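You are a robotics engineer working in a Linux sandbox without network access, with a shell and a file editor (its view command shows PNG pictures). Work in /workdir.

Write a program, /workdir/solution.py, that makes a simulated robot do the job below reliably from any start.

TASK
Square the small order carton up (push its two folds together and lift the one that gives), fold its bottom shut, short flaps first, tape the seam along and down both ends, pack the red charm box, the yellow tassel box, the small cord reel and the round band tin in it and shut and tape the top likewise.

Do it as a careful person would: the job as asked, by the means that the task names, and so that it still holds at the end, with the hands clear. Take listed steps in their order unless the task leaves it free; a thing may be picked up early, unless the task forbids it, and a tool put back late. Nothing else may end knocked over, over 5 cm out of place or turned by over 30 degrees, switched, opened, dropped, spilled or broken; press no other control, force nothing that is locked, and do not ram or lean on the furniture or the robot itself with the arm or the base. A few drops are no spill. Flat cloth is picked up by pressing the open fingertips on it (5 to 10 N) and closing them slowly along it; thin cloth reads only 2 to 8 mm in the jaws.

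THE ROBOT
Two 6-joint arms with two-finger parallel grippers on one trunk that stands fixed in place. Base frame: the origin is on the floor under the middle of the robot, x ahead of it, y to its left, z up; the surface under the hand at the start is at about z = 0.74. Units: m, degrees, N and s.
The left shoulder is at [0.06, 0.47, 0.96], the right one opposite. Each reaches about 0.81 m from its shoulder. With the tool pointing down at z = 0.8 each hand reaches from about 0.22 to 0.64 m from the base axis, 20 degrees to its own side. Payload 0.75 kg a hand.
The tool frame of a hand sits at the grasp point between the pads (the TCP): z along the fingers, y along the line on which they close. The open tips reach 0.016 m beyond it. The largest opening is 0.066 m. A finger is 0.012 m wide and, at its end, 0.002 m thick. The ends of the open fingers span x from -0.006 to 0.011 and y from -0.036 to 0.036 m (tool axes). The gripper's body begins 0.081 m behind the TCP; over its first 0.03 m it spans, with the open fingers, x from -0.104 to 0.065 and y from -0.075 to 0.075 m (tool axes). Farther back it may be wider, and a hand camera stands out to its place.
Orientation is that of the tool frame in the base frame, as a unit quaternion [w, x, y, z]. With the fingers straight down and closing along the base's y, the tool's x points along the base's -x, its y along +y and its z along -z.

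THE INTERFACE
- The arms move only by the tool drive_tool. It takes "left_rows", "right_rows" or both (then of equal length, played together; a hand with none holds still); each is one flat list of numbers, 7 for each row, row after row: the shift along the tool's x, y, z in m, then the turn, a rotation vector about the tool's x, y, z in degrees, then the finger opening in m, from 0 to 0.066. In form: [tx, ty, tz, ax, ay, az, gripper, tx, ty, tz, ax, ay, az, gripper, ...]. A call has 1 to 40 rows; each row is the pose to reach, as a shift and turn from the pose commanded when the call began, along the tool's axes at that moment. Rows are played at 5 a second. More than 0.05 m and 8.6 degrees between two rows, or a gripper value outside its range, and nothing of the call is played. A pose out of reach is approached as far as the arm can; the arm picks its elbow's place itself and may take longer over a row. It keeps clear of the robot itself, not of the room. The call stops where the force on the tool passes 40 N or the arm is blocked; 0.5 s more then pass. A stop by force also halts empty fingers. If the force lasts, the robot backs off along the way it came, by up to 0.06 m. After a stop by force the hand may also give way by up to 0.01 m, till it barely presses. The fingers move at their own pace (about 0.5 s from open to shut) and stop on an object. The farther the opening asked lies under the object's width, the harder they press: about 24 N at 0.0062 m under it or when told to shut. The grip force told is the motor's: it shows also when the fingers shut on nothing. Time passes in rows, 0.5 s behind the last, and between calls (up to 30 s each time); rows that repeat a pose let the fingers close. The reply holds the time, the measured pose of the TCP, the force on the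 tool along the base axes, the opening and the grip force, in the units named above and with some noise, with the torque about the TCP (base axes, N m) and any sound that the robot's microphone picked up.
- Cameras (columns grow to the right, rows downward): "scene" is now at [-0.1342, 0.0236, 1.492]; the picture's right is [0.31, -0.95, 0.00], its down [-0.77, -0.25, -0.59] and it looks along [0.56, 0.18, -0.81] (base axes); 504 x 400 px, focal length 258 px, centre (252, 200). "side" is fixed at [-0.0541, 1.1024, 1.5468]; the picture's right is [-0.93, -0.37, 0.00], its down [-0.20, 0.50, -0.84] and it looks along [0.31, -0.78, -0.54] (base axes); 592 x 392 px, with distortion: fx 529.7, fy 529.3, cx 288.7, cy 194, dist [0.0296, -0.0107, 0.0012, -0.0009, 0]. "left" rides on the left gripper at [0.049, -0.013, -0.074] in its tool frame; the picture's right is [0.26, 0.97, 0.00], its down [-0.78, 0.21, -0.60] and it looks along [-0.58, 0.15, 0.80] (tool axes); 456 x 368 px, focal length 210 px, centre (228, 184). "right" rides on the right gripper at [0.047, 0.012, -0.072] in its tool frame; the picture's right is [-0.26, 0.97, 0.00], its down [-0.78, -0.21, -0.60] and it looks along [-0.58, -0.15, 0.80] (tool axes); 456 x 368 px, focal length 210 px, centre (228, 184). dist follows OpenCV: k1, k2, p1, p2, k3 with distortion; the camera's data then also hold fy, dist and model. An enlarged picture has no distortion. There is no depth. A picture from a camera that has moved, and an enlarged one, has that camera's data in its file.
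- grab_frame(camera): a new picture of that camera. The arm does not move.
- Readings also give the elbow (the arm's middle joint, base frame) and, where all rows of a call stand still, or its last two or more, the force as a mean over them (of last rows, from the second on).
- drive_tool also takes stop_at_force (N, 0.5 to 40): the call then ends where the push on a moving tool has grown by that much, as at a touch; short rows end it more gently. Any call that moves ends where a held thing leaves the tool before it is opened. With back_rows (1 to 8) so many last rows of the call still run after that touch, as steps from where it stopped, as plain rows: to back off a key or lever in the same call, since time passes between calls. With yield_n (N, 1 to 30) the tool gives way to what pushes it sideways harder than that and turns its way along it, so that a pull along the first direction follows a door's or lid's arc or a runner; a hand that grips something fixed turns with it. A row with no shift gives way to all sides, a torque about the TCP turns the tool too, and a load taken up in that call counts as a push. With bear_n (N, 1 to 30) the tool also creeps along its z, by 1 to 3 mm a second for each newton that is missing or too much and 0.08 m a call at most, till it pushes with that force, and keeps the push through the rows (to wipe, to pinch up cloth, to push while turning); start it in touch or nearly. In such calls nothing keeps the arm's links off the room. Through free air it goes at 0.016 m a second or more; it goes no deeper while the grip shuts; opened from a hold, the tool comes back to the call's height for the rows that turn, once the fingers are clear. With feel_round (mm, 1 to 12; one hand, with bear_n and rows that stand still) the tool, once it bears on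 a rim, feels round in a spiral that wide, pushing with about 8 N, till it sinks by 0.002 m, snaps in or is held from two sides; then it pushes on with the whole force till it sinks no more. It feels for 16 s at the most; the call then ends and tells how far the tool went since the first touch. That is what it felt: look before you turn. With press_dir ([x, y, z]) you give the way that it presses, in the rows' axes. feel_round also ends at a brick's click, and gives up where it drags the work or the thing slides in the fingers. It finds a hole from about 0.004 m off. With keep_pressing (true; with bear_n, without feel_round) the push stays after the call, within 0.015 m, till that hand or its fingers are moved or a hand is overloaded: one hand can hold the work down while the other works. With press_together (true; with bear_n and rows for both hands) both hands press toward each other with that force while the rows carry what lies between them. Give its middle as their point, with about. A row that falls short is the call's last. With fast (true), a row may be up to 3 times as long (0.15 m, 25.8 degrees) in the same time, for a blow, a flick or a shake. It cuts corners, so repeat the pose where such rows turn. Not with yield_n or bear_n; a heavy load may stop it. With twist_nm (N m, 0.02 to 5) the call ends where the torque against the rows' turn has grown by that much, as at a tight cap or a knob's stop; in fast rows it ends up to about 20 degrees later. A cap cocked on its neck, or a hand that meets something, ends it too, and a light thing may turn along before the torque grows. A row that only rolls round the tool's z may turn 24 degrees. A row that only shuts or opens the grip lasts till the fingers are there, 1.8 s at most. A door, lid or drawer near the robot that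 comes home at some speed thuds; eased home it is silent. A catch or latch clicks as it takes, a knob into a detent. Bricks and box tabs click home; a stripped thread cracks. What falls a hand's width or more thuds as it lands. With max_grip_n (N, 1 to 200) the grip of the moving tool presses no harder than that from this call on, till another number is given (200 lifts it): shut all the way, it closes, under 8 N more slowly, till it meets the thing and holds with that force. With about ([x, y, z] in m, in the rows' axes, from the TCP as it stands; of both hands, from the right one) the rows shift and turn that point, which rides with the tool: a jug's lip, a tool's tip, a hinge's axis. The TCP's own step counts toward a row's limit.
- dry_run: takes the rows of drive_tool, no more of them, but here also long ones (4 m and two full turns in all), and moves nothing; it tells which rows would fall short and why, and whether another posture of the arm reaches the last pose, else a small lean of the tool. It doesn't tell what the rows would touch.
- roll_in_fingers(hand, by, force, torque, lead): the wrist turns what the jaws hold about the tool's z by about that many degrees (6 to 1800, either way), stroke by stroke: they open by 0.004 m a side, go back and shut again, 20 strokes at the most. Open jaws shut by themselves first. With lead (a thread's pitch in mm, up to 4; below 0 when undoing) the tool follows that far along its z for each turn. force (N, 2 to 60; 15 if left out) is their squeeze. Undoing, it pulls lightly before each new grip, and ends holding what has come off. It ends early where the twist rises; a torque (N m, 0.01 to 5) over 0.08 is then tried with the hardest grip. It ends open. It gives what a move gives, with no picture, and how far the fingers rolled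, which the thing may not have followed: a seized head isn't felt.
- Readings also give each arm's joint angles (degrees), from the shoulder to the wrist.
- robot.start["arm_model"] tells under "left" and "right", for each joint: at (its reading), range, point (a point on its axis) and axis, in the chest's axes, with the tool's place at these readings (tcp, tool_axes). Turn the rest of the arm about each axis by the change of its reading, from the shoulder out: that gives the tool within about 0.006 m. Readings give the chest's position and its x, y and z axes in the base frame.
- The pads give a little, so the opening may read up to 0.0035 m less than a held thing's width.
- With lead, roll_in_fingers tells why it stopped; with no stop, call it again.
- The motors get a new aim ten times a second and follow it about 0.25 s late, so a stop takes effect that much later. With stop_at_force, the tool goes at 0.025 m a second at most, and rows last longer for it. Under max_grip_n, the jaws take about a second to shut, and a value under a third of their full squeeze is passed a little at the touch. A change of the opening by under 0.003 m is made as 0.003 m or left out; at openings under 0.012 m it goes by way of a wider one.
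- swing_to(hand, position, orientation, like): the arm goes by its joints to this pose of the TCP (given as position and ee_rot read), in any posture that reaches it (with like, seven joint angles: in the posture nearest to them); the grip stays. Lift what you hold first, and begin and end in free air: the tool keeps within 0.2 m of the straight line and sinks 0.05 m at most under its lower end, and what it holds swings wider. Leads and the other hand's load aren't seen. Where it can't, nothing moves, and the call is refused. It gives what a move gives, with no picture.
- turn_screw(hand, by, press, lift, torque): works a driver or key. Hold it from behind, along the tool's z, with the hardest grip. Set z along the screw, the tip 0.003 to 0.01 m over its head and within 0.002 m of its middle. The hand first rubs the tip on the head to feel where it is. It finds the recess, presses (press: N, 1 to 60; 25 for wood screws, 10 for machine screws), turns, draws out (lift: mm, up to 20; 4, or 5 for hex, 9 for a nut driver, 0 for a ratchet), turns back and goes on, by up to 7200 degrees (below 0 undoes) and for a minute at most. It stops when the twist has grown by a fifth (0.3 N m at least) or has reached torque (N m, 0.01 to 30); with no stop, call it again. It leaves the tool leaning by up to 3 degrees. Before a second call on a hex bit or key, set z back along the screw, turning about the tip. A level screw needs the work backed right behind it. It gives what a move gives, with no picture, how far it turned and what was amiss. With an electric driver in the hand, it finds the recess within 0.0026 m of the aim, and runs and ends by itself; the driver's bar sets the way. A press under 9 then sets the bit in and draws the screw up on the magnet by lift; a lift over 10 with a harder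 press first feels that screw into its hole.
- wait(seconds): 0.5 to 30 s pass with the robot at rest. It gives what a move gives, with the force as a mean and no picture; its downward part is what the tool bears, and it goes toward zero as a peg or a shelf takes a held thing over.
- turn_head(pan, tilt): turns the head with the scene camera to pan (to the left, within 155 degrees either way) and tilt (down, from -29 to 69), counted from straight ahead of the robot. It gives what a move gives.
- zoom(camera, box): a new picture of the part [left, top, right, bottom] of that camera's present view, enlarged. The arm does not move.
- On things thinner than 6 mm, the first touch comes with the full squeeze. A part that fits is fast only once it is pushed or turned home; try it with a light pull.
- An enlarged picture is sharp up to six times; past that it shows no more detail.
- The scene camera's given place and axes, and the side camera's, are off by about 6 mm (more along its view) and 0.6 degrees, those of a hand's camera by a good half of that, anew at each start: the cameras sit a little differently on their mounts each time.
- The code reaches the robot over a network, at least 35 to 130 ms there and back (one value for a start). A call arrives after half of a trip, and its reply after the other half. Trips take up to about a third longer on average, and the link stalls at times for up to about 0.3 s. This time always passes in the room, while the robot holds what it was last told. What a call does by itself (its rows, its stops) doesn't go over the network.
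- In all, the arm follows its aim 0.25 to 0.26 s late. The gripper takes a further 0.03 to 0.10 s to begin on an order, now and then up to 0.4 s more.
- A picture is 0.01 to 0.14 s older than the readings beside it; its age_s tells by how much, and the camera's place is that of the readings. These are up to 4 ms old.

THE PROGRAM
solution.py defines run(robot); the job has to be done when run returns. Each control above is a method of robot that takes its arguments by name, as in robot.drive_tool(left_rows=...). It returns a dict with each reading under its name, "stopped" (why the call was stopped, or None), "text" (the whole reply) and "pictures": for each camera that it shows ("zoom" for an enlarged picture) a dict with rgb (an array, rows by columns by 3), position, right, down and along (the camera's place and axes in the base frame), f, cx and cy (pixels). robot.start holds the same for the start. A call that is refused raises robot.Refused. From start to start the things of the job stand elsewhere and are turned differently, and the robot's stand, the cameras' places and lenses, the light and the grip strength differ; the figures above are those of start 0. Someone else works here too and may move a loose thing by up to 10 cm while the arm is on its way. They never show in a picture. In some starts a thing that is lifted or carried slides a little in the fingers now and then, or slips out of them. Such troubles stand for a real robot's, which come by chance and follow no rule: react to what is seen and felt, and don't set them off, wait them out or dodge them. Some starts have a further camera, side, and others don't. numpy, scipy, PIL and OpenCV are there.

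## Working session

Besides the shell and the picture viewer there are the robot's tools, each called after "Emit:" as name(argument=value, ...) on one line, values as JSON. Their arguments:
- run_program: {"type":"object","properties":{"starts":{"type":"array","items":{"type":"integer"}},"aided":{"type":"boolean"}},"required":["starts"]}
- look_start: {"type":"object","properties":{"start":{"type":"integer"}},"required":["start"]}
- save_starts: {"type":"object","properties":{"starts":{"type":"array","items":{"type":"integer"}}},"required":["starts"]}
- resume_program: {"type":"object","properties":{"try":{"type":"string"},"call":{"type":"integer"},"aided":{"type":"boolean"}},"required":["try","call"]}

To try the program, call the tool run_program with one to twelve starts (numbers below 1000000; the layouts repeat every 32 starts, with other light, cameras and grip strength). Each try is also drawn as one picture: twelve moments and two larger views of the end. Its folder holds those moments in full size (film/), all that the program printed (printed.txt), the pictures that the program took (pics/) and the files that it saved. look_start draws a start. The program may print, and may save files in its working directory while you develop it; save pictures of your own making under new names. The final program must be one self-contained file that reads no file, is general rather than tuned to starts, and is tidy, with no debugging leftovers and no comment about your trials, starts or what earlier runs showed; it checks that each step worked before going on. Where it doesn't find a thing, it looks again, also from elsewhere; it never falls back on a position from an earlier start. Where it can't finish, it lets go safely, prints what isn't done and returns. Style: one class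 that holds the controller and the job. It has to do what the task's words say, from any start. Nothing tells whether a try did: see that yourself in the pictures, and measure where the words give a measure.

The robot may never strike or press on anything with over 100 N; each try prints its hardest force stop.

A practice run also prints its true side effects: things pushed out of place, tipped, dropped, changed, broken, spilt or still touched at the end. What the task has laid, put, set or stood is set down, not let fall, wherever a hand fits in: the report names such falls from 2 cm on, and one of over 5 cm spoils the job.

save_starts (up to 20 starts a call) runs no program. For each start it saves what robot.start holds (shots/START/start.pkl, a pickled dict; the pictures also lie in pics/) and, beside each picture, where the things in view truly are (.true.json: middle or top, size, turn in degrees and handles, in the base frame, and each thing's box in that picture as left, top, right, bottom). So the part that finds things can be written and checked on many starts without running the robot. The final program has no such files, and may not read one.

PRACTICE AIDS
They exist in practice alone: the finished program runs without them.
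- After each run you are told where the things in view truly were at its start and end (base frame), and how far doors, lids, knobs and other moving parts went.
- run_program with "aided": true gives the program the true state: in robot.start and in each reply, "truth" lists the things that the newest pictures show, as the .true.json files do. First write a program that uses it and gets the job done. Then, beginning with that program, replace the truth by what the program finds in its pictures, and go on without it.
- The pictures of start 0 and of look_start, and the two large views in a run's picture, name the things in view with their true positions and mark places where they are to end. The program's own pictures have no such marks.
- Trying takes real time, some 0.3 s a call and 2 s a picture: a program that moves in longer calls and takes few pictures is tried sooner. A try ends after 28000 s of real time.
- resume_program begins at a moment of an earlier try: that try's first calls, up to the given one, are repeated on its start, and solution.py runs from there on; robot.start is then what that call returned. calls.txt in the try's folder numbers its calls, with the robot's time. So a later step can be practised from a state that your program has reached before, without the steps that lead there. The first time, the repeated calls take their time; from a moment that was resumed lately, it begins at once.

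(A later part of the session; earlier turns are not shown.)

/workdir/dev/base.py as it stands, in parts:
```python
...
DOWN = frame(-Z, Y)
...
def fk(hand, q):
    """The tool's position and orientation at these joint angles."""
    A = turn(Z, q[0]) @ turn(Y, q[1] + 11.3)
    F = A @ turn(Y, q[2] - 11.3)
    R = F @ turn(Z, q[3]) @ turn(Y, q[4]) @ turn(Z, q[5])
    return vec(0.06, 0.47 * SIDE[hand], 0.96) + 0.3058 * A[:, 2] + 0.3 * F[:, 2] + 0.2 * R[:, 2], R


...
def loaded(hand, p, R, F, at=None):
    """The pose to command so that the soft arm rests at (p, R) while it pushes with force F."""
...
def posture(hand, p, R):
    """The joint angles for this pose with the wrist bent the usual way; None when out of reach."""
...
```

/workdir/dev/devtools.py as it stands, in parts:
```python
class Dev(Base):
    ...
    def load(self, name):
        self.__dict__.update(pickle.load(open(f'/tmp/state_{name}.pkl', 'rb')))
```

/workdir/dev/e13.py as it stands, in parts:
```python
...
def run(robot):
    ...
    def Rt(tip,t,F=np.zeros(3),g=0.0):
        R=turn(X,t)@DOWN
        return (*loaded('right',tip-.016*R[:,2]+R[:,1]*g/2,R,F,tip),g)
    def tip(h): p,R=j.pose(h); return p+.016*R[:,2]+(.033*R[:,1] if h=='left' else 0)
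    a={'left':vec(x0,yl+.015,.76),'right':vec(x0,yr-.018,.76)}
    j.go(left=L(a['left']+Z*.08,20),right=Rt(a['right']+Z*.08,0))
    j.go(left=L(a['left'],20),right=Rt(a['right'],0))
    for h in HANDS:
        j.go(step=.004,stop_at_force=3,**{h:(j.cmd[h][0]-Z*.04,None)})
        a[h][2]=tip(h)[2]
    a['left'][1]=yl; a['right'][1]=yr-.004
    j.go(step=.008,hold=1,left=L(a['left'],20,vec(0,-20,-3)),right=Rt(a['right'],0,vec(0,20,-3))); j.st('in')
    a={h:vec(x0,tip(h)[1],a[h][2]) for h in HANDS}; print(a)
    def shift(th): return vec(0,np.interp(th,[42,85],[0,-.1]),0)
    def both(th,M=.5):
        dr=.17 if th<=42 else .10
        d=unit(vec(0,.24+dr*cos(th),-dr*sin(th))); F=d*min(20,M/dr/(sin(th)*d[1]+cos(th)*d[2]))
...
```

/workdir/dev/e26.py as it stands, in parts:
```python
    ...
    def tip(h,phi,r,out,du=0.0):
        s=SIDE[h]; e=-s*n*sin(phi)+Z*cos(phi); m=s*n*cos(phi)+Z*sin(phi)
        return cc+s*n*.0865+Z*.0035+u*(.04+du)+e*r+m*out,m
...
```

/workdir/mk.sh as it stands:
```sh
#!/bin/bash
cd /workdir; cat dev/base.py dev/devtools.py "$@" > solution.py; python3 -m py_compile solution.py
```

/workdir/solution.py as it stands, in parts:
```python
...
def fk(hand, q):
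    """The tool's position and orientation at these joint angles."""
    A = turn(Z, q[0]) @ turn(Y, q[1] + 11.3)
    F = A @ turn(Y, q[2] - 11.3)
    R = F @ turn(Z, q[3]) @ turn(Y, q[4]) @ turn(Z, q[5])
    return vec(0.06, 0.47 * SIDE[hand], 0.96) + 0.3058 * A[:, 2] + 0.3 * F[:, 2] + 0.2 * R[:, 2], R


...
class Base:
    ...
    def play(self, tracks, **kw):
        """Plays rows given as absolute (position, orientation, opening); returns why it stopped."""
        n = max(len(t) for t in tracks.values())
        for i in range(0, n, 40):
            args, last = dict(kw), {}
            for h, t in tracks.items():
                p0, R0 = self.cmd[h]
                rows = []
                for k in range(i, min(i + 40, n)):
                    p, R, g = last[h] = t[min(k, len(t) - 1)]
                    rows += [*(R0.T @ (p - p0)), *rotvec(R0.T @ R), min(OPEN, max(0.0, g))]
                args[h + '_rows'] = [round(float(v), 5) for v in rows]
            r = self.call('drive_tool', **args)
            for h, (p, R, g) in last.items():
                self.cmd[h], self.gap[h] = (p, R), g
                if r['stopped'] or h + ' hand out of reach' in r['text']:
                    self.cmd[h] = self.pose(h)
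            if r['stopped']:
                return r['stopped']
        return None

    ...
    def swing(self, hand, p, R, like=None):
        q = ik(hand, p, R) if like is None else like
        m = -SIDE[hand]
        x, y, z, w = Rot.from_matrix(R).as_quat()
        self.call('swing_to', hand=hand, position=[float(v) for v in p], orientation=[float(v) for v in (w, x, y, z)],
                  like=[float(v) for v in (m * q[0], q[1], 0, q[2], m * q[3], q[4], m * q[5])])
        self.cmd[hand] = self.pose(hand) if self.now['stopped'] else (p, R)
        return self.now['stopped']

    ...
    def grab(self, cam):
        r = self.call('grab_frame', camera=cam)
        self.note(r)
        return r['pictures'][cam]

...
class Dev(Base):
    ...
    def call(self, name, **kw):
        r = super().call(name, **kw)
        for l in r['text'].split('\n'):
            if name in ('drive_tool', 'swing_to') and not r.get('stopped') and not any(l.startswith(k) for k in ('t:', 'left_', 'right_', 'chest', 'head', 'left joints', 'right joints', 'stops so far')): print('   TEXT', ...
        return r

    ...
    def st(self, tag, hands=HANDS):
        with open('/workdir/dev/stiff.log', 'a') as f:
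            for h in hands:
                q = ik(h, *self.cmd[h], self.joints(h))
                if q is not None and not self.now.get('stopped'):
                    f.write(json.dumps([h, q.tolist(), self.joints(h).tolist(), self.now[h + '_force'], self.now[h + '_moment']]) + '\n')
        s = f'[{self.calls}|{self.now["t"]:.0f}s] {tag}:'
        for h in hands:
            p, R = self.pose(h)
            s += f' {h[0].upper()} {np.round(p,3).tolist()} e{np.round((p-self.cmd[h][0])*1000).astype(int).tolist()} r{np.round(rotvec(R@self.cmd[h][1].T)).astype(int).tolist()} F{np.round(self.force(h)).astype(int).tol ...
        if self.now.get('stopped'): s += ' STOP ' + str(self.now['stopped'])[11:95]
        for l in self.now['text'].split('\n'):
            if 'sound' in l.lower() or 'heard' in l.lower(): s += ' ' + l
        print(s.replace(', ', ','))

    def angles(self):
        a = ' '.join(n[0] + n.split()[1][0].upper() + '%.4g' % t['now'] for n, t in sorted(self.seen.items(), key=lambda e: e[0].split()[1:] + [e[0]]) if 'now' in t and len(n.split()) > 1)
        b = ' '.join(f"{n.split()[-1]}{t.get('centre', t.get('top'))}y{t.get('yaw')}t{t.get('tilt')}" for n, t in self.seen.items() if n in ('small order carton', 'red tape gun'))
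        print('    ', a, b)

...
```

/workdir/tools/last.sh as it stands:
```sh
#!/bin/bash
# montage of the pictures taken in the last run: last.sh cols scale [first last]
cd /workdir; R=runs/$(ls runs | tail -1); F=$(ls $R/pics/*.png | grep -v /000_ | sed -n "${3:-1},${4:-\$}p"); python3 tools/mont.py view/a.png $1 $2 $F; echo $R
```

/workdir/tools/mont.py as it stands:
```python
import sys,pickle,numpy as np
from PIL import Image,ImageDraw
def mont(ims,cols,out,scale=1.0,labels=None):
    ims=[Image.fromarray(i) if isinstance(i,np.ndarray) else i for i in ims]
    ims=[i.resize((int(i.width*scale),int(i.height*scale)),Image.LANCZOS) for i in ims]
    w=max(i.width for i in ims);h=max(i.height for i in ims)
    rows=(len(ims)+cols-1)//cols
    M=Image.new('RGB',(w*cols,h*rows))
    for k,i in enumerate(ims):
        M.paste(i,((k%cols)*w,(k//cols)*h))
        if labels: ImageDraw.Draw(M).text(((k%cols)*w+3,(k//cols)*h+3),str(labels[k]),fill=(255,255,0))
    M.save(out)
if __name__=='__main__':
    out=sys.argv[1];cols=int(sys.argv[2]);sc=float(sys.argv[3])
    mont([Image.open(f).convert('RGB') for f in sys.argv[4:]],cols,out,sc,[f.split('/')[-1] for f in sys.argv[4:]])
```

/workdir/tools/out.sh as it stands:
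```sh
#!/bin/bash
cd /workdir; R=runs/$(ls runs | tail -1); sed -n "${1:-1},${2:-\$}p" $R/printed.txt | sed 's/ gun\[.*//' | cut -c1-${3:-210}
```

Emit:
resume_program(try="030_start0", call=53, aided=true)

```text
start 0: the program ran to its end; ended at 266 s after 68 calls; force stops 3, the hardest at 44 N; side effects: none; picture: runs/042_start0/film.png
truly, at the start (base frame, m): small order carton middle [0.432, 0.135, 0.742], turned -90.0 degrees; red charm box middle [0.384, 0.394, 0.758], turned -149.0 degrees; small order carton inside top [0.387, 0.135, 0.828], turned -90.0 degrees; yellow tassel box middle [0.562, 0.394, 0.756], turned 148.0 degrees; small cord reel middle [0.285, -0.196, 0.759], turned 19.0 degrees; round band tin middle [0.524, -0.213, 0.755], turned 101.0 degrees; small order carton left bottom flap middle [0.342, 0.17, 0.749], turned to 0.0 degrees (shut 90.0, open 0.0); small order carton left wall middle [0.432, 0.17, 0.749], turned to 2.0 degrees (shut 90.0, open 0.0); small order carton front bottom flap middle [0.338, 0.135, 0.742], turned to 0.0 degrees (shut 90.0, open 0.0); small order carton back bottom flap middle [0.338, -0.035, 0.752], turned to 0.0 degrees (shut 90.0, open 0.0); small order carton left top flap middle [0.522, 0.17, 0.749], turned to 0.0 degrees (shut 90.0, open 0.0); small order carton back wall middle [0.432, -0.035, 0.752], turned to 178.0 degrees (shut 90.0, open 0.0); small order carton front top flap middle [0.526, 0.135, 0.742], turned to 0.0 degrees (shut 90.0, open 0.0); small order carton back top flap middle [0.526, -0.035, 0.752], turned to 0.0 degrees (shut 90.0, open 0.0)
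truly, at the end (base frame, m): small order carton middle [0.32, -0.218, 0.912], turned -18.0 degrees; red charm box middle [0.384, 0.394, 0.758], turned -149.0 degrees; small order carton inside top [0.348, -0.128, 0.935], turned -18.0 degrees; yellow tassel box middle [0.562, 0.394, 0.756], turned 148.0 degrees; small cord reel middle [0.268, -0.256, 0.759], turned 16.0 degrees; round band tin middle [0.539, -0.221, 0.755], turned 103.0 degrees; small order carton back bottom flap middle [0.383, -0.038, 0.962], turned to -0.4 degrees (shut 90.0, open 0.0); small order carton front bottom flap middle [0.327, -0.197, 1.003], turned to 1.1 degrees (shut 90.0, open 0.0); small order carton left bottom flap middle [0.275, -0.102, 0.951], turned to 70.4 degrees (shut 90.0, open 0.0); small order carton back wall middle [0.376, -0.059, 0.871], turned to 92.0 degrees (shut 90.0, open 0.0); small order carton right bottom flap middle [0.429, -0.149, 0.947], turned to 74.9 degrees (shut 90.0, open 0.0); small order carton left wall middle [0.232, -0.102, 0.891], turned to 88.0 degrees (shut 90.0, open 0.0); small order carton front top flap middle [0.313, -0.238, 0.82], turned to 1.5 degrees (shut 90.0, open 0.0); small order carton right wall middle [0.464, -0.176, 0.891], turned to 88.0 degrees (shut 90.0, open 0.0); small order carton back top flap middle [0.368, -0.084, 0.781], turned to 5.4 degrees (shut 90.0, open 0.0); small order carton left top flap middle [0.225, -0.121, 0.804], turned to -1.3 degrees (shut 90.0, open 0.0)
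truly, parts that move: small order carton left bottom flap turns from 90 (shut) to 0 (open) degrees: 0 at the start, 0 to 132 on the way, 70.4 at the end; small order carton left wall turns from 90 (shut) to 0 (open) degrees: 2 at the start, 2 to 135 on the way, 88 at the end; small order carton front bottom flap turns from 90 (shut) to 0 (open) degrees: 0 at the start, -0.1 to 9.4 on the way, 1.1 at the end; small order carton back bottom flap turns from 90 (shut) to 0 (open) degrees: 0 at the start, -1.4 to 1.8 on the way, -0.4 at the end; small order carton left top flap turns from 90 (shut) to 0 (open) degrees: 0 at the start, -3.7 to 0 on the way, -1.3 at the end; small order carton back wall turns from 90 (shut) to 0 (open) degrees: 178 at the start, 45 to 178 on the way, 92 at the end; small order carton front top flap turns from 90 (shut) to 0 (open) degrees: 0 at the start, -4.8 to 10 on the way, 1.5 at the end; small order carton back top flap turns from 90 (shut) to 0 (open) degrees: 0 at the start, -1.2 to 10 on the way, 5.4 at the end
7.8 carton[0.339, -0.208, 0.875]y-17.0t90
     bB1.2 fB-0.1 lB69.9 rB112.4 bT0.5 lT-1.3 rT1.3 bW92.4 lW87.6 rW87.6 carton[0.349, -0.213, 0.88]y-21.0t90
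rest
     bB0.5 fB-0.1 lB69.9 rB80.2 bT0.5 lT-1.3 rT1.3 bW92.2 lW87.8 rW87.8 carton[0.347, -0.213, 0.875]y-21.0t90
     bB-1.4 fB-0.1 lB69.9 rB105.5 bT2 fT9 rT1.7 bW91.2 lW88.8 rW88.8 carton[0.382, -0.229, 0.887]y-23.0t90
rest
     bB-1.4 fB-0.1 lB69.9 rB75.5 bT1.3 lT-1.3 rT1.5 bW91.6 lW88.4 rW88.4 carton[0.371, -0.221, 0.876]y-25.0t90
[28|186s] push: L [0.437,-0.013,0.939] e[49,32,11] r[-1,-1,5] F[2,16,1] g0.0 R [0.349,-0.193,0.991] e[2,-12,4] r[1,0,-1] F[-8,-14,4] g0.0
     bB0.4 fB8 lB70.2 rB75.3 bT-0.4 fT8.9 lT-1.3 bW89.7 lW90.3 rW90.3 carton[0.381, -0.207, 0.901]y-26.0t98
     bB0.4 fB1.3 lB70.2 rB75.3 bT0.2 fT8.9 lT-1.3 bW91.7 lW88.3 rW88.3 carton[0.367, -0.223, 0.876]y-26.0t90
     bB0.4 fB8.8 lB72.9 rB75.4 fT7.2 lT-1.3 rT1.5 bW89.9 lW90.1 rW90.1 carton[0.368, -0.221, 0.876]y-25.0t90
     bB0.4 fB9 lB73.3 rB75.5 fT-4.5 lT-1.3 rT1.5 bW89.9 lW90.1 rW90.1 carton[0.377, -0.203, 0.877]y-25.0t91
     bB0.4 fB6.9 lB72.4 rB75.3 lT-1.3 rT1.4 bW90.3 lW89.7 rW89.7 carton[0.393, -0.235, 0.895]y-23.0t90 gun[0.461, -0.338, 0.769]y5.0t0
rest
     bB0.4 fB1.5 lB70.5 rB75.3 fT4 lT-1.3 rT1.4 bW91.9 lW88.1 rW88.1 carton[0.362, -0.211, 0.876]y-26.0t90
[46|224s] push: L [0.428,-0.005,0.934] e[45,29,6] r[0,-1,4] F[5,13,-4] g0.0 R [0.339,-0.18,0.994] e[1,-9,8] r[1,0,-1] F[-8,-13,6] g0.0
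     bB1.8 fB8.1 lB70.7 rB75.2 bT6.1 fT3.7 lT-1.3 bW89.7 lW90.3 rW90.3 carton[0.364, -0.202, 0.916]y-31.0t105
     bB1.5 fB1.9 lB70.4 rB75.2 bT5.1 fT3.7 lT-1.3 bW91.8 lW88.2 rW88.2 carton[0.346, -0.23, 0.884]y-29.0t93
     bB1.4 fB1.7 lB70.6 rB75.2 fT-4.8 lT-1.3 rT1.5 bW91.9 lW88.1 rW88.1 carton[0.349, -0.223, 0.876]y-29.0t91
     bB1.4 fB9.4 lB89.5 rB75.2 fT-2.7 lT-1.3 rT1.3 bW91.4 lW88.6 rW88.6 carton[0.356, -0.217, 0.876]y-28.0t91
     bB0.2 fB1 lB110.2 rB75.1 lT-1.2 rT1.3 bW92.3 lW87.7 rW87.7 carton[0.33, -0.202, 0.896]y-26.0t91 gun[0.461, -0.338, 0.769]y5.0t0
rest
     bB-0.4 fB0.3 lB70.5 rB74.9 fT1.3 lT-1.2 rT1.3 bW92.2 lW87.8 rW87.8 carton[0.305, -0.2, 0.876]y-19.0t90
[64|262s] push: L [0.344,0.009,0.918] e[34,24,-11] r[2,0,4] F[1,15,-2] g0.0 R [0.274,-0.162,1.004] e[-1,1,17] r[2,-1,-1] F[-7,-15,15] g0.0
     bB-0.4 fB8 lB70.7 rB74.9 bT10 fT1.5 lT-3.7 bW89.8 lW90.2 rW90.2 carton[0.333, -0.196, 0.922]y-18.0t110
     bB-0.4 fB1.1 lB70.4 rB74.9 bT5.4 fT1.5 lT-1.3 bW92 lW88 rW88 carton[0.32, -0.218, 0.912]y-18.0t103
saved jam at call 68
```

```bash
cd /workdir; tools/out.sh 1 14 260; tools/last.sh 3 0.9 1 6
```

```text
[1|109s] pre: L [0.519,0.1,0.894] e[-1,0,-3] r[1,0,-1] F[0,-1,0] g0.0 R [0.274,-0.103,0.904] e[0,0,6] r[1,-1,0] F[1,0,1] g0.0
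[2|113s] turned: L [0.388,0.084,0.883] e[-1,2,-14] r[1,1,-1] F[3,-1,-3] g0.0 R [0.408,-0.203,0.9] e[-2,-1,2] r[1,0,0] F[-2,-1,0] g0.0
     bB0 fB0.8 lB70.5 rB65.1 bT0.2 fT1.1 lT-0 bW92.2 lW87.8 rW87.8 carton[0.322, -0.114, 0.876]y-37.0t90
saved spun at call 5
     bB1.4 fB0.7 lB70.1 rB65.4 bT0.2 fT10 rT1.4 bW91.9 lW88.1 rW88.1 carton[0.331, -0.2, 0.875]y-17.0t90
     bB1.4 fB0.6 lB70.1 rB123.7 bT-1 lT-1.4 rT1.3 bW92.2 lW87.8 rW87.8 carton[0.347, -0.21, 0.888]y-16.0t89
     bB1.4 fB0.6 lB70.1 rB124 bT-0.9 lT-1.4 rT1.3 bW92.2 lW87.8 rW87.8 carton[0.348, -0.21, 0.889]y-16.0t89
rest
     bB1.5 fB-0.1 lB70 rB83.1 bT-0.2 lT-1.4 rT1.3 bW92.2 lW87.8 rW87.8 carton[0.339, -0.208, 0.875]y-17.0t90
     bB1.2 fB-0.1 lB69.9 rB112.4 bT0.5 lT-1.3 rT1.3 bW92.4 lW87.6 rW87.6 carton[0.349, -0.213, 0.88]y-21.0t90
rest
     bB0.5 fB-0.1 lB69.9 rB80.2 bT0.5 lT-1.3 rT1.3 bW92.2 lW87.8 rW87.8 carton[0.347, -0.213, 0.875]y-21.0t90
     bB-1.4 fB-0.1 lB69.9 rB105.5 bT2 fT9 rT1.7 bW91.2 lW88.8 rW88.8 carton[0.382, -0.229, 0.887]y-23.0t90
rest
runs/042_start0
```

View /workdir/view/a.png

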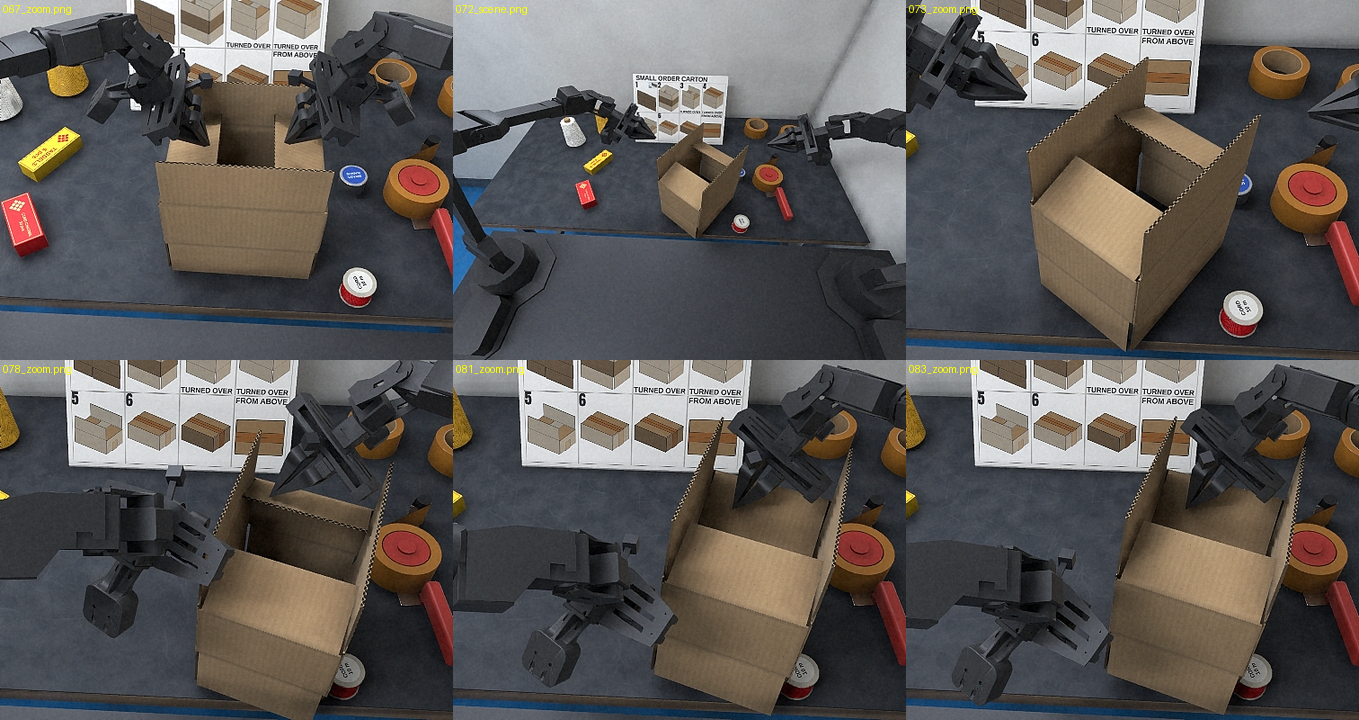

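```bash
cd /workdir
python3 - <<'E'
import json,glob,collections
c=collections.Counter()
for s in range(32):
    for f in glob.glob(f'shots/{s}/pics/*.true.json'):
        for t in json.load(open(f))['things']: c[t['name']]+=1
print(c)
E
python3 tools/mont.py view/a.png 4 0.75 $(for s in 1 2 3 4 5 6 9 12 17 21 27 30; do ls shots/$s/pics/*scene.png; done)
```

```text
Counter({'red charm box': 128, 'small order carton inside': 128, 'yellow tassel box': 128, 'small cord reel': 128, 'round band tin': 128, 'small order carton left bottom flap': 128, 'small order carton left wall': 128, 'small order carton front bottom flap': 128, 'small order carton back bottom flap': 128, 'small order carton left top flap': 128, 'small order carton back wall': 128, 'small order carton front top flap': 128, 'small order carton back top flap': 128, 'small order carton': 96, 'red tape gun': 40, 'white yarn cone': 32, 'small order carton right wall': 24, 'small order carton right bottom flap': 24, 'carton leaflet': 20, 'small order carton right top flap': 20, 'gold yarn cone': 16})
```

View /workdir/view/a.png

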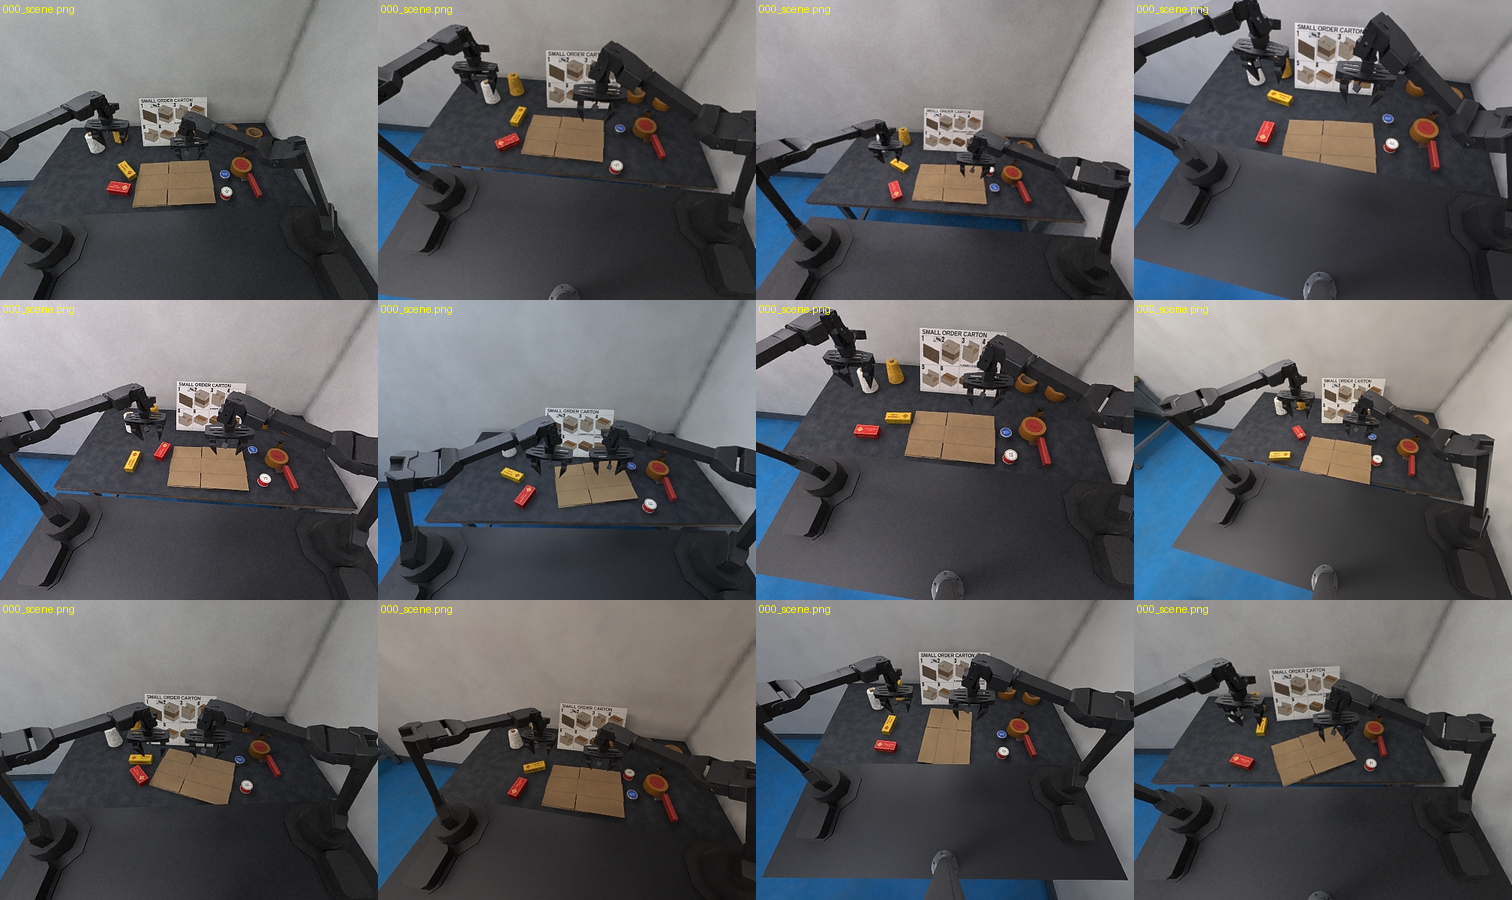

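```bash
cd /workdir; python3 - <<'E'
import json,glob,collections
for s in range(32):
    T={}
    for f in glob.glob(f'shots/{s}/pics/*scene.true.json'):
        for t in json.load(open(f))['things']: T[t['name']]=t
    o=f'{s}'
    for k in ('carton leaflet','white yarn cone','gold yarn cone','red tape gun'):
        if k in T: o+=f" {k[:8]} {T[k]['centre']} {T[k]['size'] if s<8 else ''} y{T[k]['yaw']}"
    print(o)
E
```

```text
0
1 carton l [0.766, 0.05, 0.873] [0.42, 0.193, 0.265] y-90.0 red tape [0.411, -0.338, 0.769] [0.307, 0.125, 0.058] y5.0
2 white ya [0.707, 0.55, 0.807] [0.09, 0.09, 0.135] y90.0
3 white ya [0.757, 0.5, 0.807] [0.09, 0.09, 0.135] y90.0 red tape [0.511, -0.388, 0.769] [0.307, 0.125, 0.058] y5.0
4
5
6
7 carton l [0.71, -0.103, 0.873] [0.42, 0.193, 0.265] y-86.0
8
9 white ya [0.657, 0.55, 0.807]  y90.0 red tape [0.411, -0.338, 0.769]  y5.0
10 carton l [0.781, -0.12, 0.873]  y-79.0 red tape [0.562, -0.521, 0.769]  y5.0
11 red tape [0.532, -0.528, 0.769]  y-6.0
12 red tape [0.472, -0.382, 0.769]  y-8.0
13
14 red tape [0.511, -0.338, 0.769]  y5.0
15
16 carton l [0.682, 0.056, 0.873]  y-91.0 white ya [0.657, 0.55, 0.807]  y90.0
17 carton l [0.714, 0.031, 0.873]  y-96.0
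18
19
20 red tape [0.411, -0.338, 0.769]  y5.0
21 gold yar [0.747, 0.37, 0.807]  y90.0 red tape [0.411, -0.388, 0.769]  y5.0
22
23 white ya [0.707, 0.55, 0.807]  y90.0
24 red tape [0.511, -0.538, 0.769]  y5.0
25 white ya [0.707, 0.55, 0.807]  y90.0 gold yar [0.797, 0.42, 0.807]  y90.0
26
27 white ya [0.657, 0.45, 0.807]  y90.0 gold yar [0.747, 0.32, 0.807]  y90.0
28
29
30
31 white ya [0.707, 0.5, 0.807]  y90.0 gold yar [0.797, 0.37, 0.807]  y90.0
```

```bash
mkdir -p /workdir/src; cd /workdir
cat > src/geom.py <<'E'
import cv2
import numpy as np
from scipy.optimize import least_squares, minimize
from scipy.spatial.transform import Rotation

HANDS = ('left', 'right')
SIDE = {'left': 1.0, 'right': -1.0}
OTHER = {'left': 'right', 'right': 'left'}
X, Y, Z = np.eye(3)
TABLE = 0.74
OPEN = 0.066
TIP = 0.016


def vec(*a):
    return np.array(a, float)


def norm(v):
    return float(np.linalg.norm(v))


def unit(v):
    return np.asarray(v, float) / norm(v)


def sin(deg):
    return np.sin(np.radians(deg))


def cos(deg):
    return np.cos(np.radians(deg))


def wrap(deg, period=360.0):
    return (deg + period / 2) % period - period / 2


def heading(deg):
    return vec(cos(deg), sin(deg), 0)


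def azimuth(v):
    return float(np.degrees(np.arctan2(v[1], v[0])))


def turn(axis, deg):
    return Rotation.from_rotvec(unit(axis) * np.radians(deg)).as_matrix()


def rotvec(R):
    return np.degrees(Rotation.from_matrix(R).as_rotvec())


def frame(z, y):
    """The tool orientation with the fingers along z, closing as nearly along y as possible."""
    z = unit(z)
    y = unit(y - z * (z @ y))
    return np.column_stack([np.cross(y, z), y, z])


def aim(az, tilt, roll=0.0):
    """A tool that points toward az, tilt degrees off straight down; unrolled, its camera is on top."""
    return frame(heading(az) * sin(tilt) - Z * cos(tilt), heading(az - 90)) @ turn(Z, roll)


# The arms: waist, shoulder, elbow, forearm roll, wrist pitch and wrist roll, in degrees.
UPPER, FORE, WRIST, CRANK = 0.3058, 0.3, 0.2, 11.3
LOWEST = vec(-170, -95, 28, -170, 12, -172)
HIGHEST = vec(170, 68, 165, 170, 120, 172)
STIFFNESS = vec(78, 500, 450, 30, 80, 25)


def shoulder(hand):
    return vec(0.06, 0.47 * SIDE[hand], 0.96)


def links(hand, q):
    """Elbow, wrist, TCP and tool orientation for one posture or an array of them."""
    q = np.asarray(q, float)
    upper = Rotation.from_euler('ZY', np.stack([q[..., 0], q[..., 1] + CRANK], -1), degrees=True)
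    fore = Rotation.from_euler('ZY', np.stack([q[..., 0], q[..., 1] + q[..., 2]], -1), degrees=True)
    R = (fore * Rotation.from_euler('ZYZ', q[..., 3:], degrees=True)).as_matrix()
    elbow = shoulder(hand) + UPPER * upper.as_matrix()[..., 2]
    wrist = elbow + FORE * fore.as_matrix()[..., 2]
    return elbow, wrist, wrist + WRIST * R[..., 2], R


def forward(hand, q):
    return links(hand, q)[2:]


def posture(hand, p, R):
    """The joint angles for a tool pose, with the arm at full stretch if it is too far."""
    w = p - WRIST * R[:, 2] - shoulder(hand)
    d = np.clip(norm(w), 0.05, UPPER + FORE - 1e-6)
    bend = np.degrees(np.arccos((d * d - UPPER ** 2 - FORE ** 2) / (2 * UPPER * FORE)))
    lean = np.degrees(np.arctan2(norm(w[:2]), w[2]) - np.arccos((UPPER ** 2 + d * d - FORE ** 2) / (2 * UPPER * d)))
    M = (turn(Z, azimuth(w)) @ turn(Y, lean + bend)).T @ R
    pitch = np.degrees(np.arccos(np.clip(M[2, 2], -1, 1)))
    return vec(azimuth(w), lean - CRANK, bend + CRANK, azimuth(M[:, 2]), pitch, azimuth(vec(-M[2, 0], M[2, 1])))


def slack(q):
    """How many degrees a posture keeps from the nearest end of a joint's useful range."""
    return float(min((q - LOWEST).min(), (HIGHEST - q).min()))


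def torques(hand, q, force, at):
    """The joint torques with which the arm pushes with this force at a point."""
    elbow, wrist, _, R = links(hand, q)
    across = heading(q[0] + 90)
    along = (wrist - elbow) / FORE
    axes = (Z, across, across, along, turn(along, q[3]) @ across, R[:, 2])
    points = (shoulder(hand), shoulder(hand), elbow, wrist, wrist, wrist)
    return vec(*[a @ np.cross(at - o, force) for a, o in zip(axes, points)])


def hand_shape(gap):
    """Balls (x, y, z, radius in the tool frame) that cover a hand."""
    balls = [(-0.082, 0, -0.108, 0.03), (-0.045, 0, -0.115, 0.02), (0.05, 0, -0.08, 0.018),
             (0, 0, -0.14, 0.038), (0, 0, -0.19, 0.038)]
    balls += [(0, y, -0.102, 0.026) for y in (-0.055, -0.02, 0.02, 0.055)]
    for s in (-1, 1):
        balls += [(0, s * (gap / 2 + y), z, r) for y, z, r in ((0, 0.012, 0.006), (0.006, -0.018, 0.011), (0.012, -0.055, 0.018))]
    return np.array(balls)


def arm_shape(hand, qs, balls):
    """Centres (postures x balls x 3) and radii of the balls that cover a hand and its forearm."""
    elbow, wrist, p, R = links(hand, np.atleast_2d(qs))
    forearm = [wrist + (elbow - wrist) * s for s in (0.17, 0.35, 0.55, 0.8)]
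    centres = np.concatenate([p[:, None] + np.einsum('nij,kj->nki', R, balls[:, :3]), np.stack(forearm, 1)], 1)
    return centres, np.concatenate([balls[:, 3], np.full(4, 0.038)])


def box_distance(points, box):
    """Signed distances from points to a box (centre, axes, half sizes)."""
    centre, axes, half = box
    d = np.abs((points - centre) @ axes) - half
    return np.linalg.norm(np.maximum(d, 0), axis=-1) + np.minimum(d.max(-1), 0)


def block(low, high):
    return (vec(*low) + high) / 2, np.eye(3), (vec(*high) - low) / 2
E
python3 - <<'E'
exec(open('/workdir/dev/base.py').read())
old=dict(aim=aim,posture=posture,fk=fk,loaded=loaded)
exec(open('/workdir/src/geom.py').read())
print(np.abs(aim(30,40,20)-turn(Z,30)@turn(Y,-40)@turn(Z,180)@DOWN@turn(Z,20)).max())
for h in HANDS:
    q=vec(20,10,100,-40,50,130); p,R=forward(h,q); print(p-fk(h,q)[0],posture(h,p,R))
    F=vec(3,-8,5); at=p+vec(.01,.02,.03)
    a=forward(h,q+np.degrees(torques(h,q,F,at)/STIFFNESS)); b=loaded(h,p,R,F,at); print(a[0]-b[0])
E
```

```text
3.3306690738754696e-16
[ 0.00000000e+00 -1.11022302e-16 -3.33066907e-16] [ 20.  10. 100. -40.  50. 130.]
[-4.06925071e-07  5.11986264e-06 -3.81286546e-07]
[ 0.00000000e+00  0.00000000e+00 -3.33066907e-16] [ 20.  10. 100. -40.  50. 130.]
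[-4.06925069e-07  5.11986264e-06 -3.81286546e-07]
```

```bash
cd /workdir; cat > src/ctrl.py <<'E'
    # ---------------------------------------------------------------- readings and moves

    def call(self, name, **arguments):
        reply = getattr(self.robot, name)(**arguments)
        if 'left_position' in reply:
            self.now = reply
        return reply

    def pose(self, hand):
        w, x, y, z = self.now[hand + '_ee_rot']
        return vec(*self.now[hand + '_position']), Rotation.from_quat([x, y, z, w]).as_matrix()

    def joints(self, hand):
        return posture(hand, *self.pose(hand))

    def force(self, hand):
        return vec(*self.now[hand + '_force'])

    def width(self, hand):
        return self.now[hand + '_finger_gap']

    def play(self, tracks, **options):
        """Plays rows of (position, orientation, opening) in the base frame; returns why it stopped."""
        count, first = max(len(t) for t in tracks.values()), 0
        while first < count:
            rows, last = {h: [] for h in tracks}, {}
            for k in range(first, min(first + 40, count)):
                row = {h: t[min(k, len(t) - 1)] for h, t in tracks.items()}
                if last and any(norm(rotvec(self.sent[h][1].T @ row[h][1])) > 150 for h in row):
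                    break
                for h, (p, R, gap) in row.items():
                    p0, R0 = self.sent[h]
                    rows[h] += [*(R0.T @ (p - p0)), *rotvec(R0.T @ R), np.clip(gap, 0, OPEN)]
                last, first = row, k + 1
            reply = self.call('drive_tool', **{h + '_rows': [round(float(v), 5) for v in r] for h, r in rows.items()}, **options)
            short = 'out of reach' in reply['text']
            for h, (p, R, gap) in last.items():
                self.sent[h], self.gap[h] = self.pose(h) if reply['stopped'] or short else (p, R), gap
            if reply['stopped']:
                return reply['stopped']
        return None

    def balls(self, hand):
        return np.vstack([hand_shape(self.gap[hand]), *self.load[hand]])

    def clearance(self, hand, qs, boxes):
        """How far each of these postures keeps from the boxes and from the other arm."""
        centres, radii = arm_shape(hand, qs, self.balls(hand))
        others, sizes = arm_shape(OTHER[hand], self.joints(OTHER[hand]), self.balls(OTHER[hand]))
        apart = (np.linalg.norm(centres[:, :, None] - others[0], axis=-1) - sizes).min(-1)
        for box in boxes:
            apart = np.minimum(apart, box_distance(centres, box))
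        return (apart - radii).min(-1)

    def route(self, hand, start, end, margin=0.035):
        """The shortest chain of postures found from start to end that keeps clear of everything."""
        boxes = self.obstacles()
        ends = [(forward(hand, q), min(margin, self.clearance(hand, q, boxes)[0]) - 0.003) for q in (start, end)]

        def free(chain):
            qs = np.vstack([np.linspace(a, b, int(np.abs(b - a).max() / 3) + 2) for a, b in zip(chain, chain[1:])])
            gone = np.cumsum(np.abs(np.diff(qs, axis=0, prepend=qs[:1])) @ vec(8, 8, 6, 2, 3, 2) / 1000)
            need = np.minimum(margin, np.minimum(ends[0][1] + 0.1 * gone, ends[1][1] + 0.1 * (gone[-1] - gone)))
            return (self.clearance(hand, qs, boxes) >= need).all()

        def length(chain):
            return sum(np.max(np.abs(b - a) * vec(1.5, 1.5, 1.5, 1, 1, 1)) for a, b in zip(chain, chain[1:]))

        def near(p, R, size):
            away = unit(shoulder(hand) - p) * rng.random() + Z * rng.random() - R[:, 2] * rng.random() + 0.4 * rng.normal(size=3)
            return posture(hand, p + size * rng.random() * unit(away), R)

        if free([start, end]):
            return [start, end]
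        rng, best = np.random.default_rng(0), None
        for attempt in range(1500):
            if best and attempt > 250:
                break
            size = 0.15 + 0.25 * rng.random()
            vias = [near(*pose, size) for pose, _ in ends]
            middle = (vias[0] + vias[1]) / 2 + rng.normal(size=6) * vec(20, 15, 15, 15, 15, 15) + vec(15 * SIDE[hand], -15, 0, 0, 0, 0)
            vias = [vias[:1], vias[1:], vias, [middle], [vias[0], middle, vias[1]]][attempt % 5]
            chain = [start, *vias, end]
            if min(map(slack, vias)) >= 0 and (not best or length(chain) < length(best)) and free(chain):
                best = chain
        return best
E
cat > dev/devbase.py <<'E'
import time, pickle, json

class Dev(Job):
    def __init__(self, robot):
        self.calls = 0; self.T = {}; self.seen = {}; self.t0 = time.time()
        super().__init__(robot)
        self.note(robot.start)

    def call(self, name, **kw):
        r = super().call(name, **kw); self.calls += 1
        if r.get('pictures'): self.note(r)
        for l in r['text'].split('\n'):
            if name in ('drive_tool', 'swing_to') and not r.get('stopped') and not any(l.startswith(k) for k in ('t:', 'left_', 'right_', 'chest', 'head', 'left joints', 'right joints', 'stops so far')): print('   TEXT', self.calls, l[:160])
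        if r.get('stopped') and 'stop_at_force' not in kw: print('   STOP', self.calls, str(r['stopped'])[:160])
        return r

    def note(self, r):
        self.seen = {t['name'].replace('small order carton ', ''): t for t in r.get('truth') or []}
        self.T.update(self.seen)

    def st(self, tag, hands=HANDS):
        s = f'[{self.calls}|{self.now["t"]:.0f}s] {tag}:'
        for h in hands:
            p, R = self.pose(h); g = self.goal[h]
            s += f' {h[0].upper()} {np.round(p,3).tolist()} e{np.round((p-g[0])*1000).astype(int).tolist()} r{np.round(rotvec(R@g[1].T)).astype(int).tolist()} F{np.round(self.force(h)).astype(int).tolist()} g{self.width(h)*1000:.1f}'
        print(s.replace(', ', ','))

    def angles(self):
        a = ' '.join(n[0] + n.split()[1][0].upper() + '%.4g' % t['now'] for n, t in sorted(self.seen.items(), key=lambda e: e[0].split()[1:] + [e[0]]) if 'now' in t and len(n.split()) > 1)
        b = ' '.join(f"{n.split()[-1]}{t.get('centre', t.get('top'))}y{t.get('yaw')}t{t.get('tilt')}" for n, t in self.seen.items() if n in ('small order carton',))
        print('    ', a, b)

    def peek(self, cam, P, half):
        if not hasattr(self, 'views'): self.views = {}
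        if cam not in self.views: self.views[cam] = self.call('grab_frame', camera=cam)['pictures'][cam]
        p = self.views[cam]; d = vec(*P) - p['position']; z = d @ p['along']
        u, v = p['cx'] + p['f'] * (d @ p['right']) / z, p['cy'] + p['f'] * (d @ p['down']) / z
        H, W = p['rgb'].shape[:2]; k = H / W; h = min(half * p['f'] / z, W / 2)
        u = np.clip(u, h, W - h); v = np.clip(v, h * k, H - h * k)
        return self.call('zoom', camera=cam, box=[int(round(x)) for x in (u - h, v - h * k, u + h, v + h * k)])['pictures']['zoom']

    def save(self, name):
        pickle.dump({k: v for k, v in self.__dict__.items() if k not in ('robot', 'now', 'calls', 't0')}, open(f'/tmp/st_{name}.pkl', 'wb'))
        print('saved', name, 'at call', self.calls)

    def restore(self, name):
        self.__dict__.update(pickle.load(open(f'/tmp/st_{name}.pkl', 'rb')))
E
cat > dev/d1.py <<'E'

class Job:
    def __init__(self, robot):
        self.robot, self.now = robot, robot.start
        self.sent = {h: self.pose(h) for h in HANDS}
        self.goal = self.sent
        self.gap = {h: min(OPEN, max(0.0, self.width(h))) for h in HANDS}
        self.load = {h: [] for h in HANDS}
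        self.log = []

    def obstacles(self):
        return [block((0.15, -1, 0), (1.2, 1, 0.78)), block((-0.4, -0.7, 0), (0.18, 0.7, 0.83)), block((0.6, -0.45, 0.7), (0.9, 0.35, 1.01)),
                block((0.6, 0.25, 0.7), (0.9, 0.65, 0.88)), block((-0.5, -1.2, 0), (1.2, self.wall, 2))]

    def rows(self, h, chain):
        t = []
        for a, b in zip(chain, chain[1:]):
            n = 1
            while True:
                P, R = forward(h, np.linspace(a, b, n + 1))
                if np.abs(b - a).max() / n < 10 and np.linalg.norm(np.diff(P, axis=0), axis=1).max() < .042 and np.linalg.norm(rotvec(R[:-1].transpose(0, 2, 1) @ R[1:]), axis=1).max() < 7.5: break
                n += 1
            t += [(p, r, self.gap[h]) for p, r in zip(P[1:], R[1:])]
        return t

    def chains(self, **c):
        self.play({h: self.rows(h, v) for h, v in c.items()})
        for h, v in c.items():
            q = self.now[h + '_joint angles']; m = -SIDE[h]
            self.log.append((h, np.array(v), vec(m * q[0], q[1], q[3], m * q[4], q[5], m * q[6]), self.joints(h), self.now['stopped']))

    def travel(self, h, p, R):
        c = self.route(h, posture(h, *self.sent[h]), posture(h, p, R))
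        if c is None or slack(c[-1]) < 0: print('no route', h, p, posture(h, p, R)); return
        self.chains(**{h: c})
#CTRL
#DEV

def run(robot):
    j = Dev(robot); j.wall = -.64
    j.call('turn_head', pan=0, tilt=50)
    j.gap = {h: 0.0 for h in HANDS}
    for h in HANDS: j.travel(h, vec(.33, .40 * SIDE[h], 1.12), aim(0, 0, 180))
    j.peek('scene', (.46, -.03, .76), .62); T = dict(j.T)
    j.peek('scene', (.42, -.03, .80), .36)
    c = (vec(*T['left wall']['centre']) * .17 + vec(*T['back wall']['centre']) * .24) / .41; c[2] = .775
    for k, (t, az, dz) in enumerate(((45, 80, 0), (30, 100, .1))):
        for h in HANDS:
            R = aim(-az * SIDE[h], t); j.travel(h, c + Y * .06 * SIDE[h] + Z * dz - X * dz * .5 - TIP * R[:, 2], R)
        j.peek('scene', c + Z * dz - X * dz * .5, .16)
    j.gap = {h: OPEN for h in HANDS}
    for h in HANDS: j.travel(h, vec(.36, .25 * SIDE[h], 1.0), aim(0, 0, 180))
    for h, name in (('left', 'red charm box'), ('left', 'yellow tassel box'), ('right', 'small cord reel'), ('right', 'round band tin')):
        t = T[name]; p = vec(*t['centre'][:2], .86)
        R = max([aim(t['yaw'] + a, 20, 180) for a in (0, 180)] if h == 'left' else [aim(90, 20)], key=lambda R: slack(posture(h, p, R)))
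        j.travel(h, p - .03 * R[:, 2], R); j.call('grab_frame', camera=h)
    t = j.T.get('red tape gun')
    if t:
        j.wall = min(-.64, t['centre'][1] - .3)
        G = turn(Z, t['yaw']); R = G @ frame(vec(sin(22), 0, -cos(22)), -Y)
        j.travel('right', vec(*t['centre'][:2], 0) + G @ vec(.0345 - .07, .009 - .026, .75) - .11 * R[:, 2], R); j.call('grab_frame', camera='right')
    rng = np.random.default_rng(int(j.now['t'] * 100))
    for k in range(5):
        for h in HANDS:
            while True:
                p = vec(rng.uniform(.3, .48), SIDE[h] * rng.uniform(.1, .3), rng.uniform(.92, 1.02)); R = aim(-SIDE[h] * rng.uniform(30, 110), rng.uniform(0, 60), rng.choice([0, 180]))
                q = posture(h, p, R)
                if slack(q) > 15 and j.clearance(h, q, j.obstacles())[0] > .08: break
            j.travel(h, p, R)
        base = {h: posture(h, *j.sent[h]) for h in HANDS}
        for i in range(6):
            j.chains(**{h: [posture(h, *j.sent[h]), base[h] + rng.uniform(-1, 1, 6) * vec(2.5, 2, 2, 5, 4, 5)] for h in HANDS})
    pickle.dump(j.log, open('log.pkl', 'wb')); print(time.time() - j.t0)
E
cat > mkd.sh <<'E'
#!/bin/bash
cd /workdir; python3 - "$1" <<'P'
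import sys
s=open('src/geom.py').read()+open(sys.argv[1]).read().replace('#CTRL','\n'+open('src/ctrl.py').read()).replace('#DEV','\n'+open('dev/devbase.py').read())
open('solution.py','w').write(s)
P
python3 -m py_compile solution.py
E
chmod +x mkd.sh; ./mkd.sh dev/d1.py
```

```text
(no output)
```

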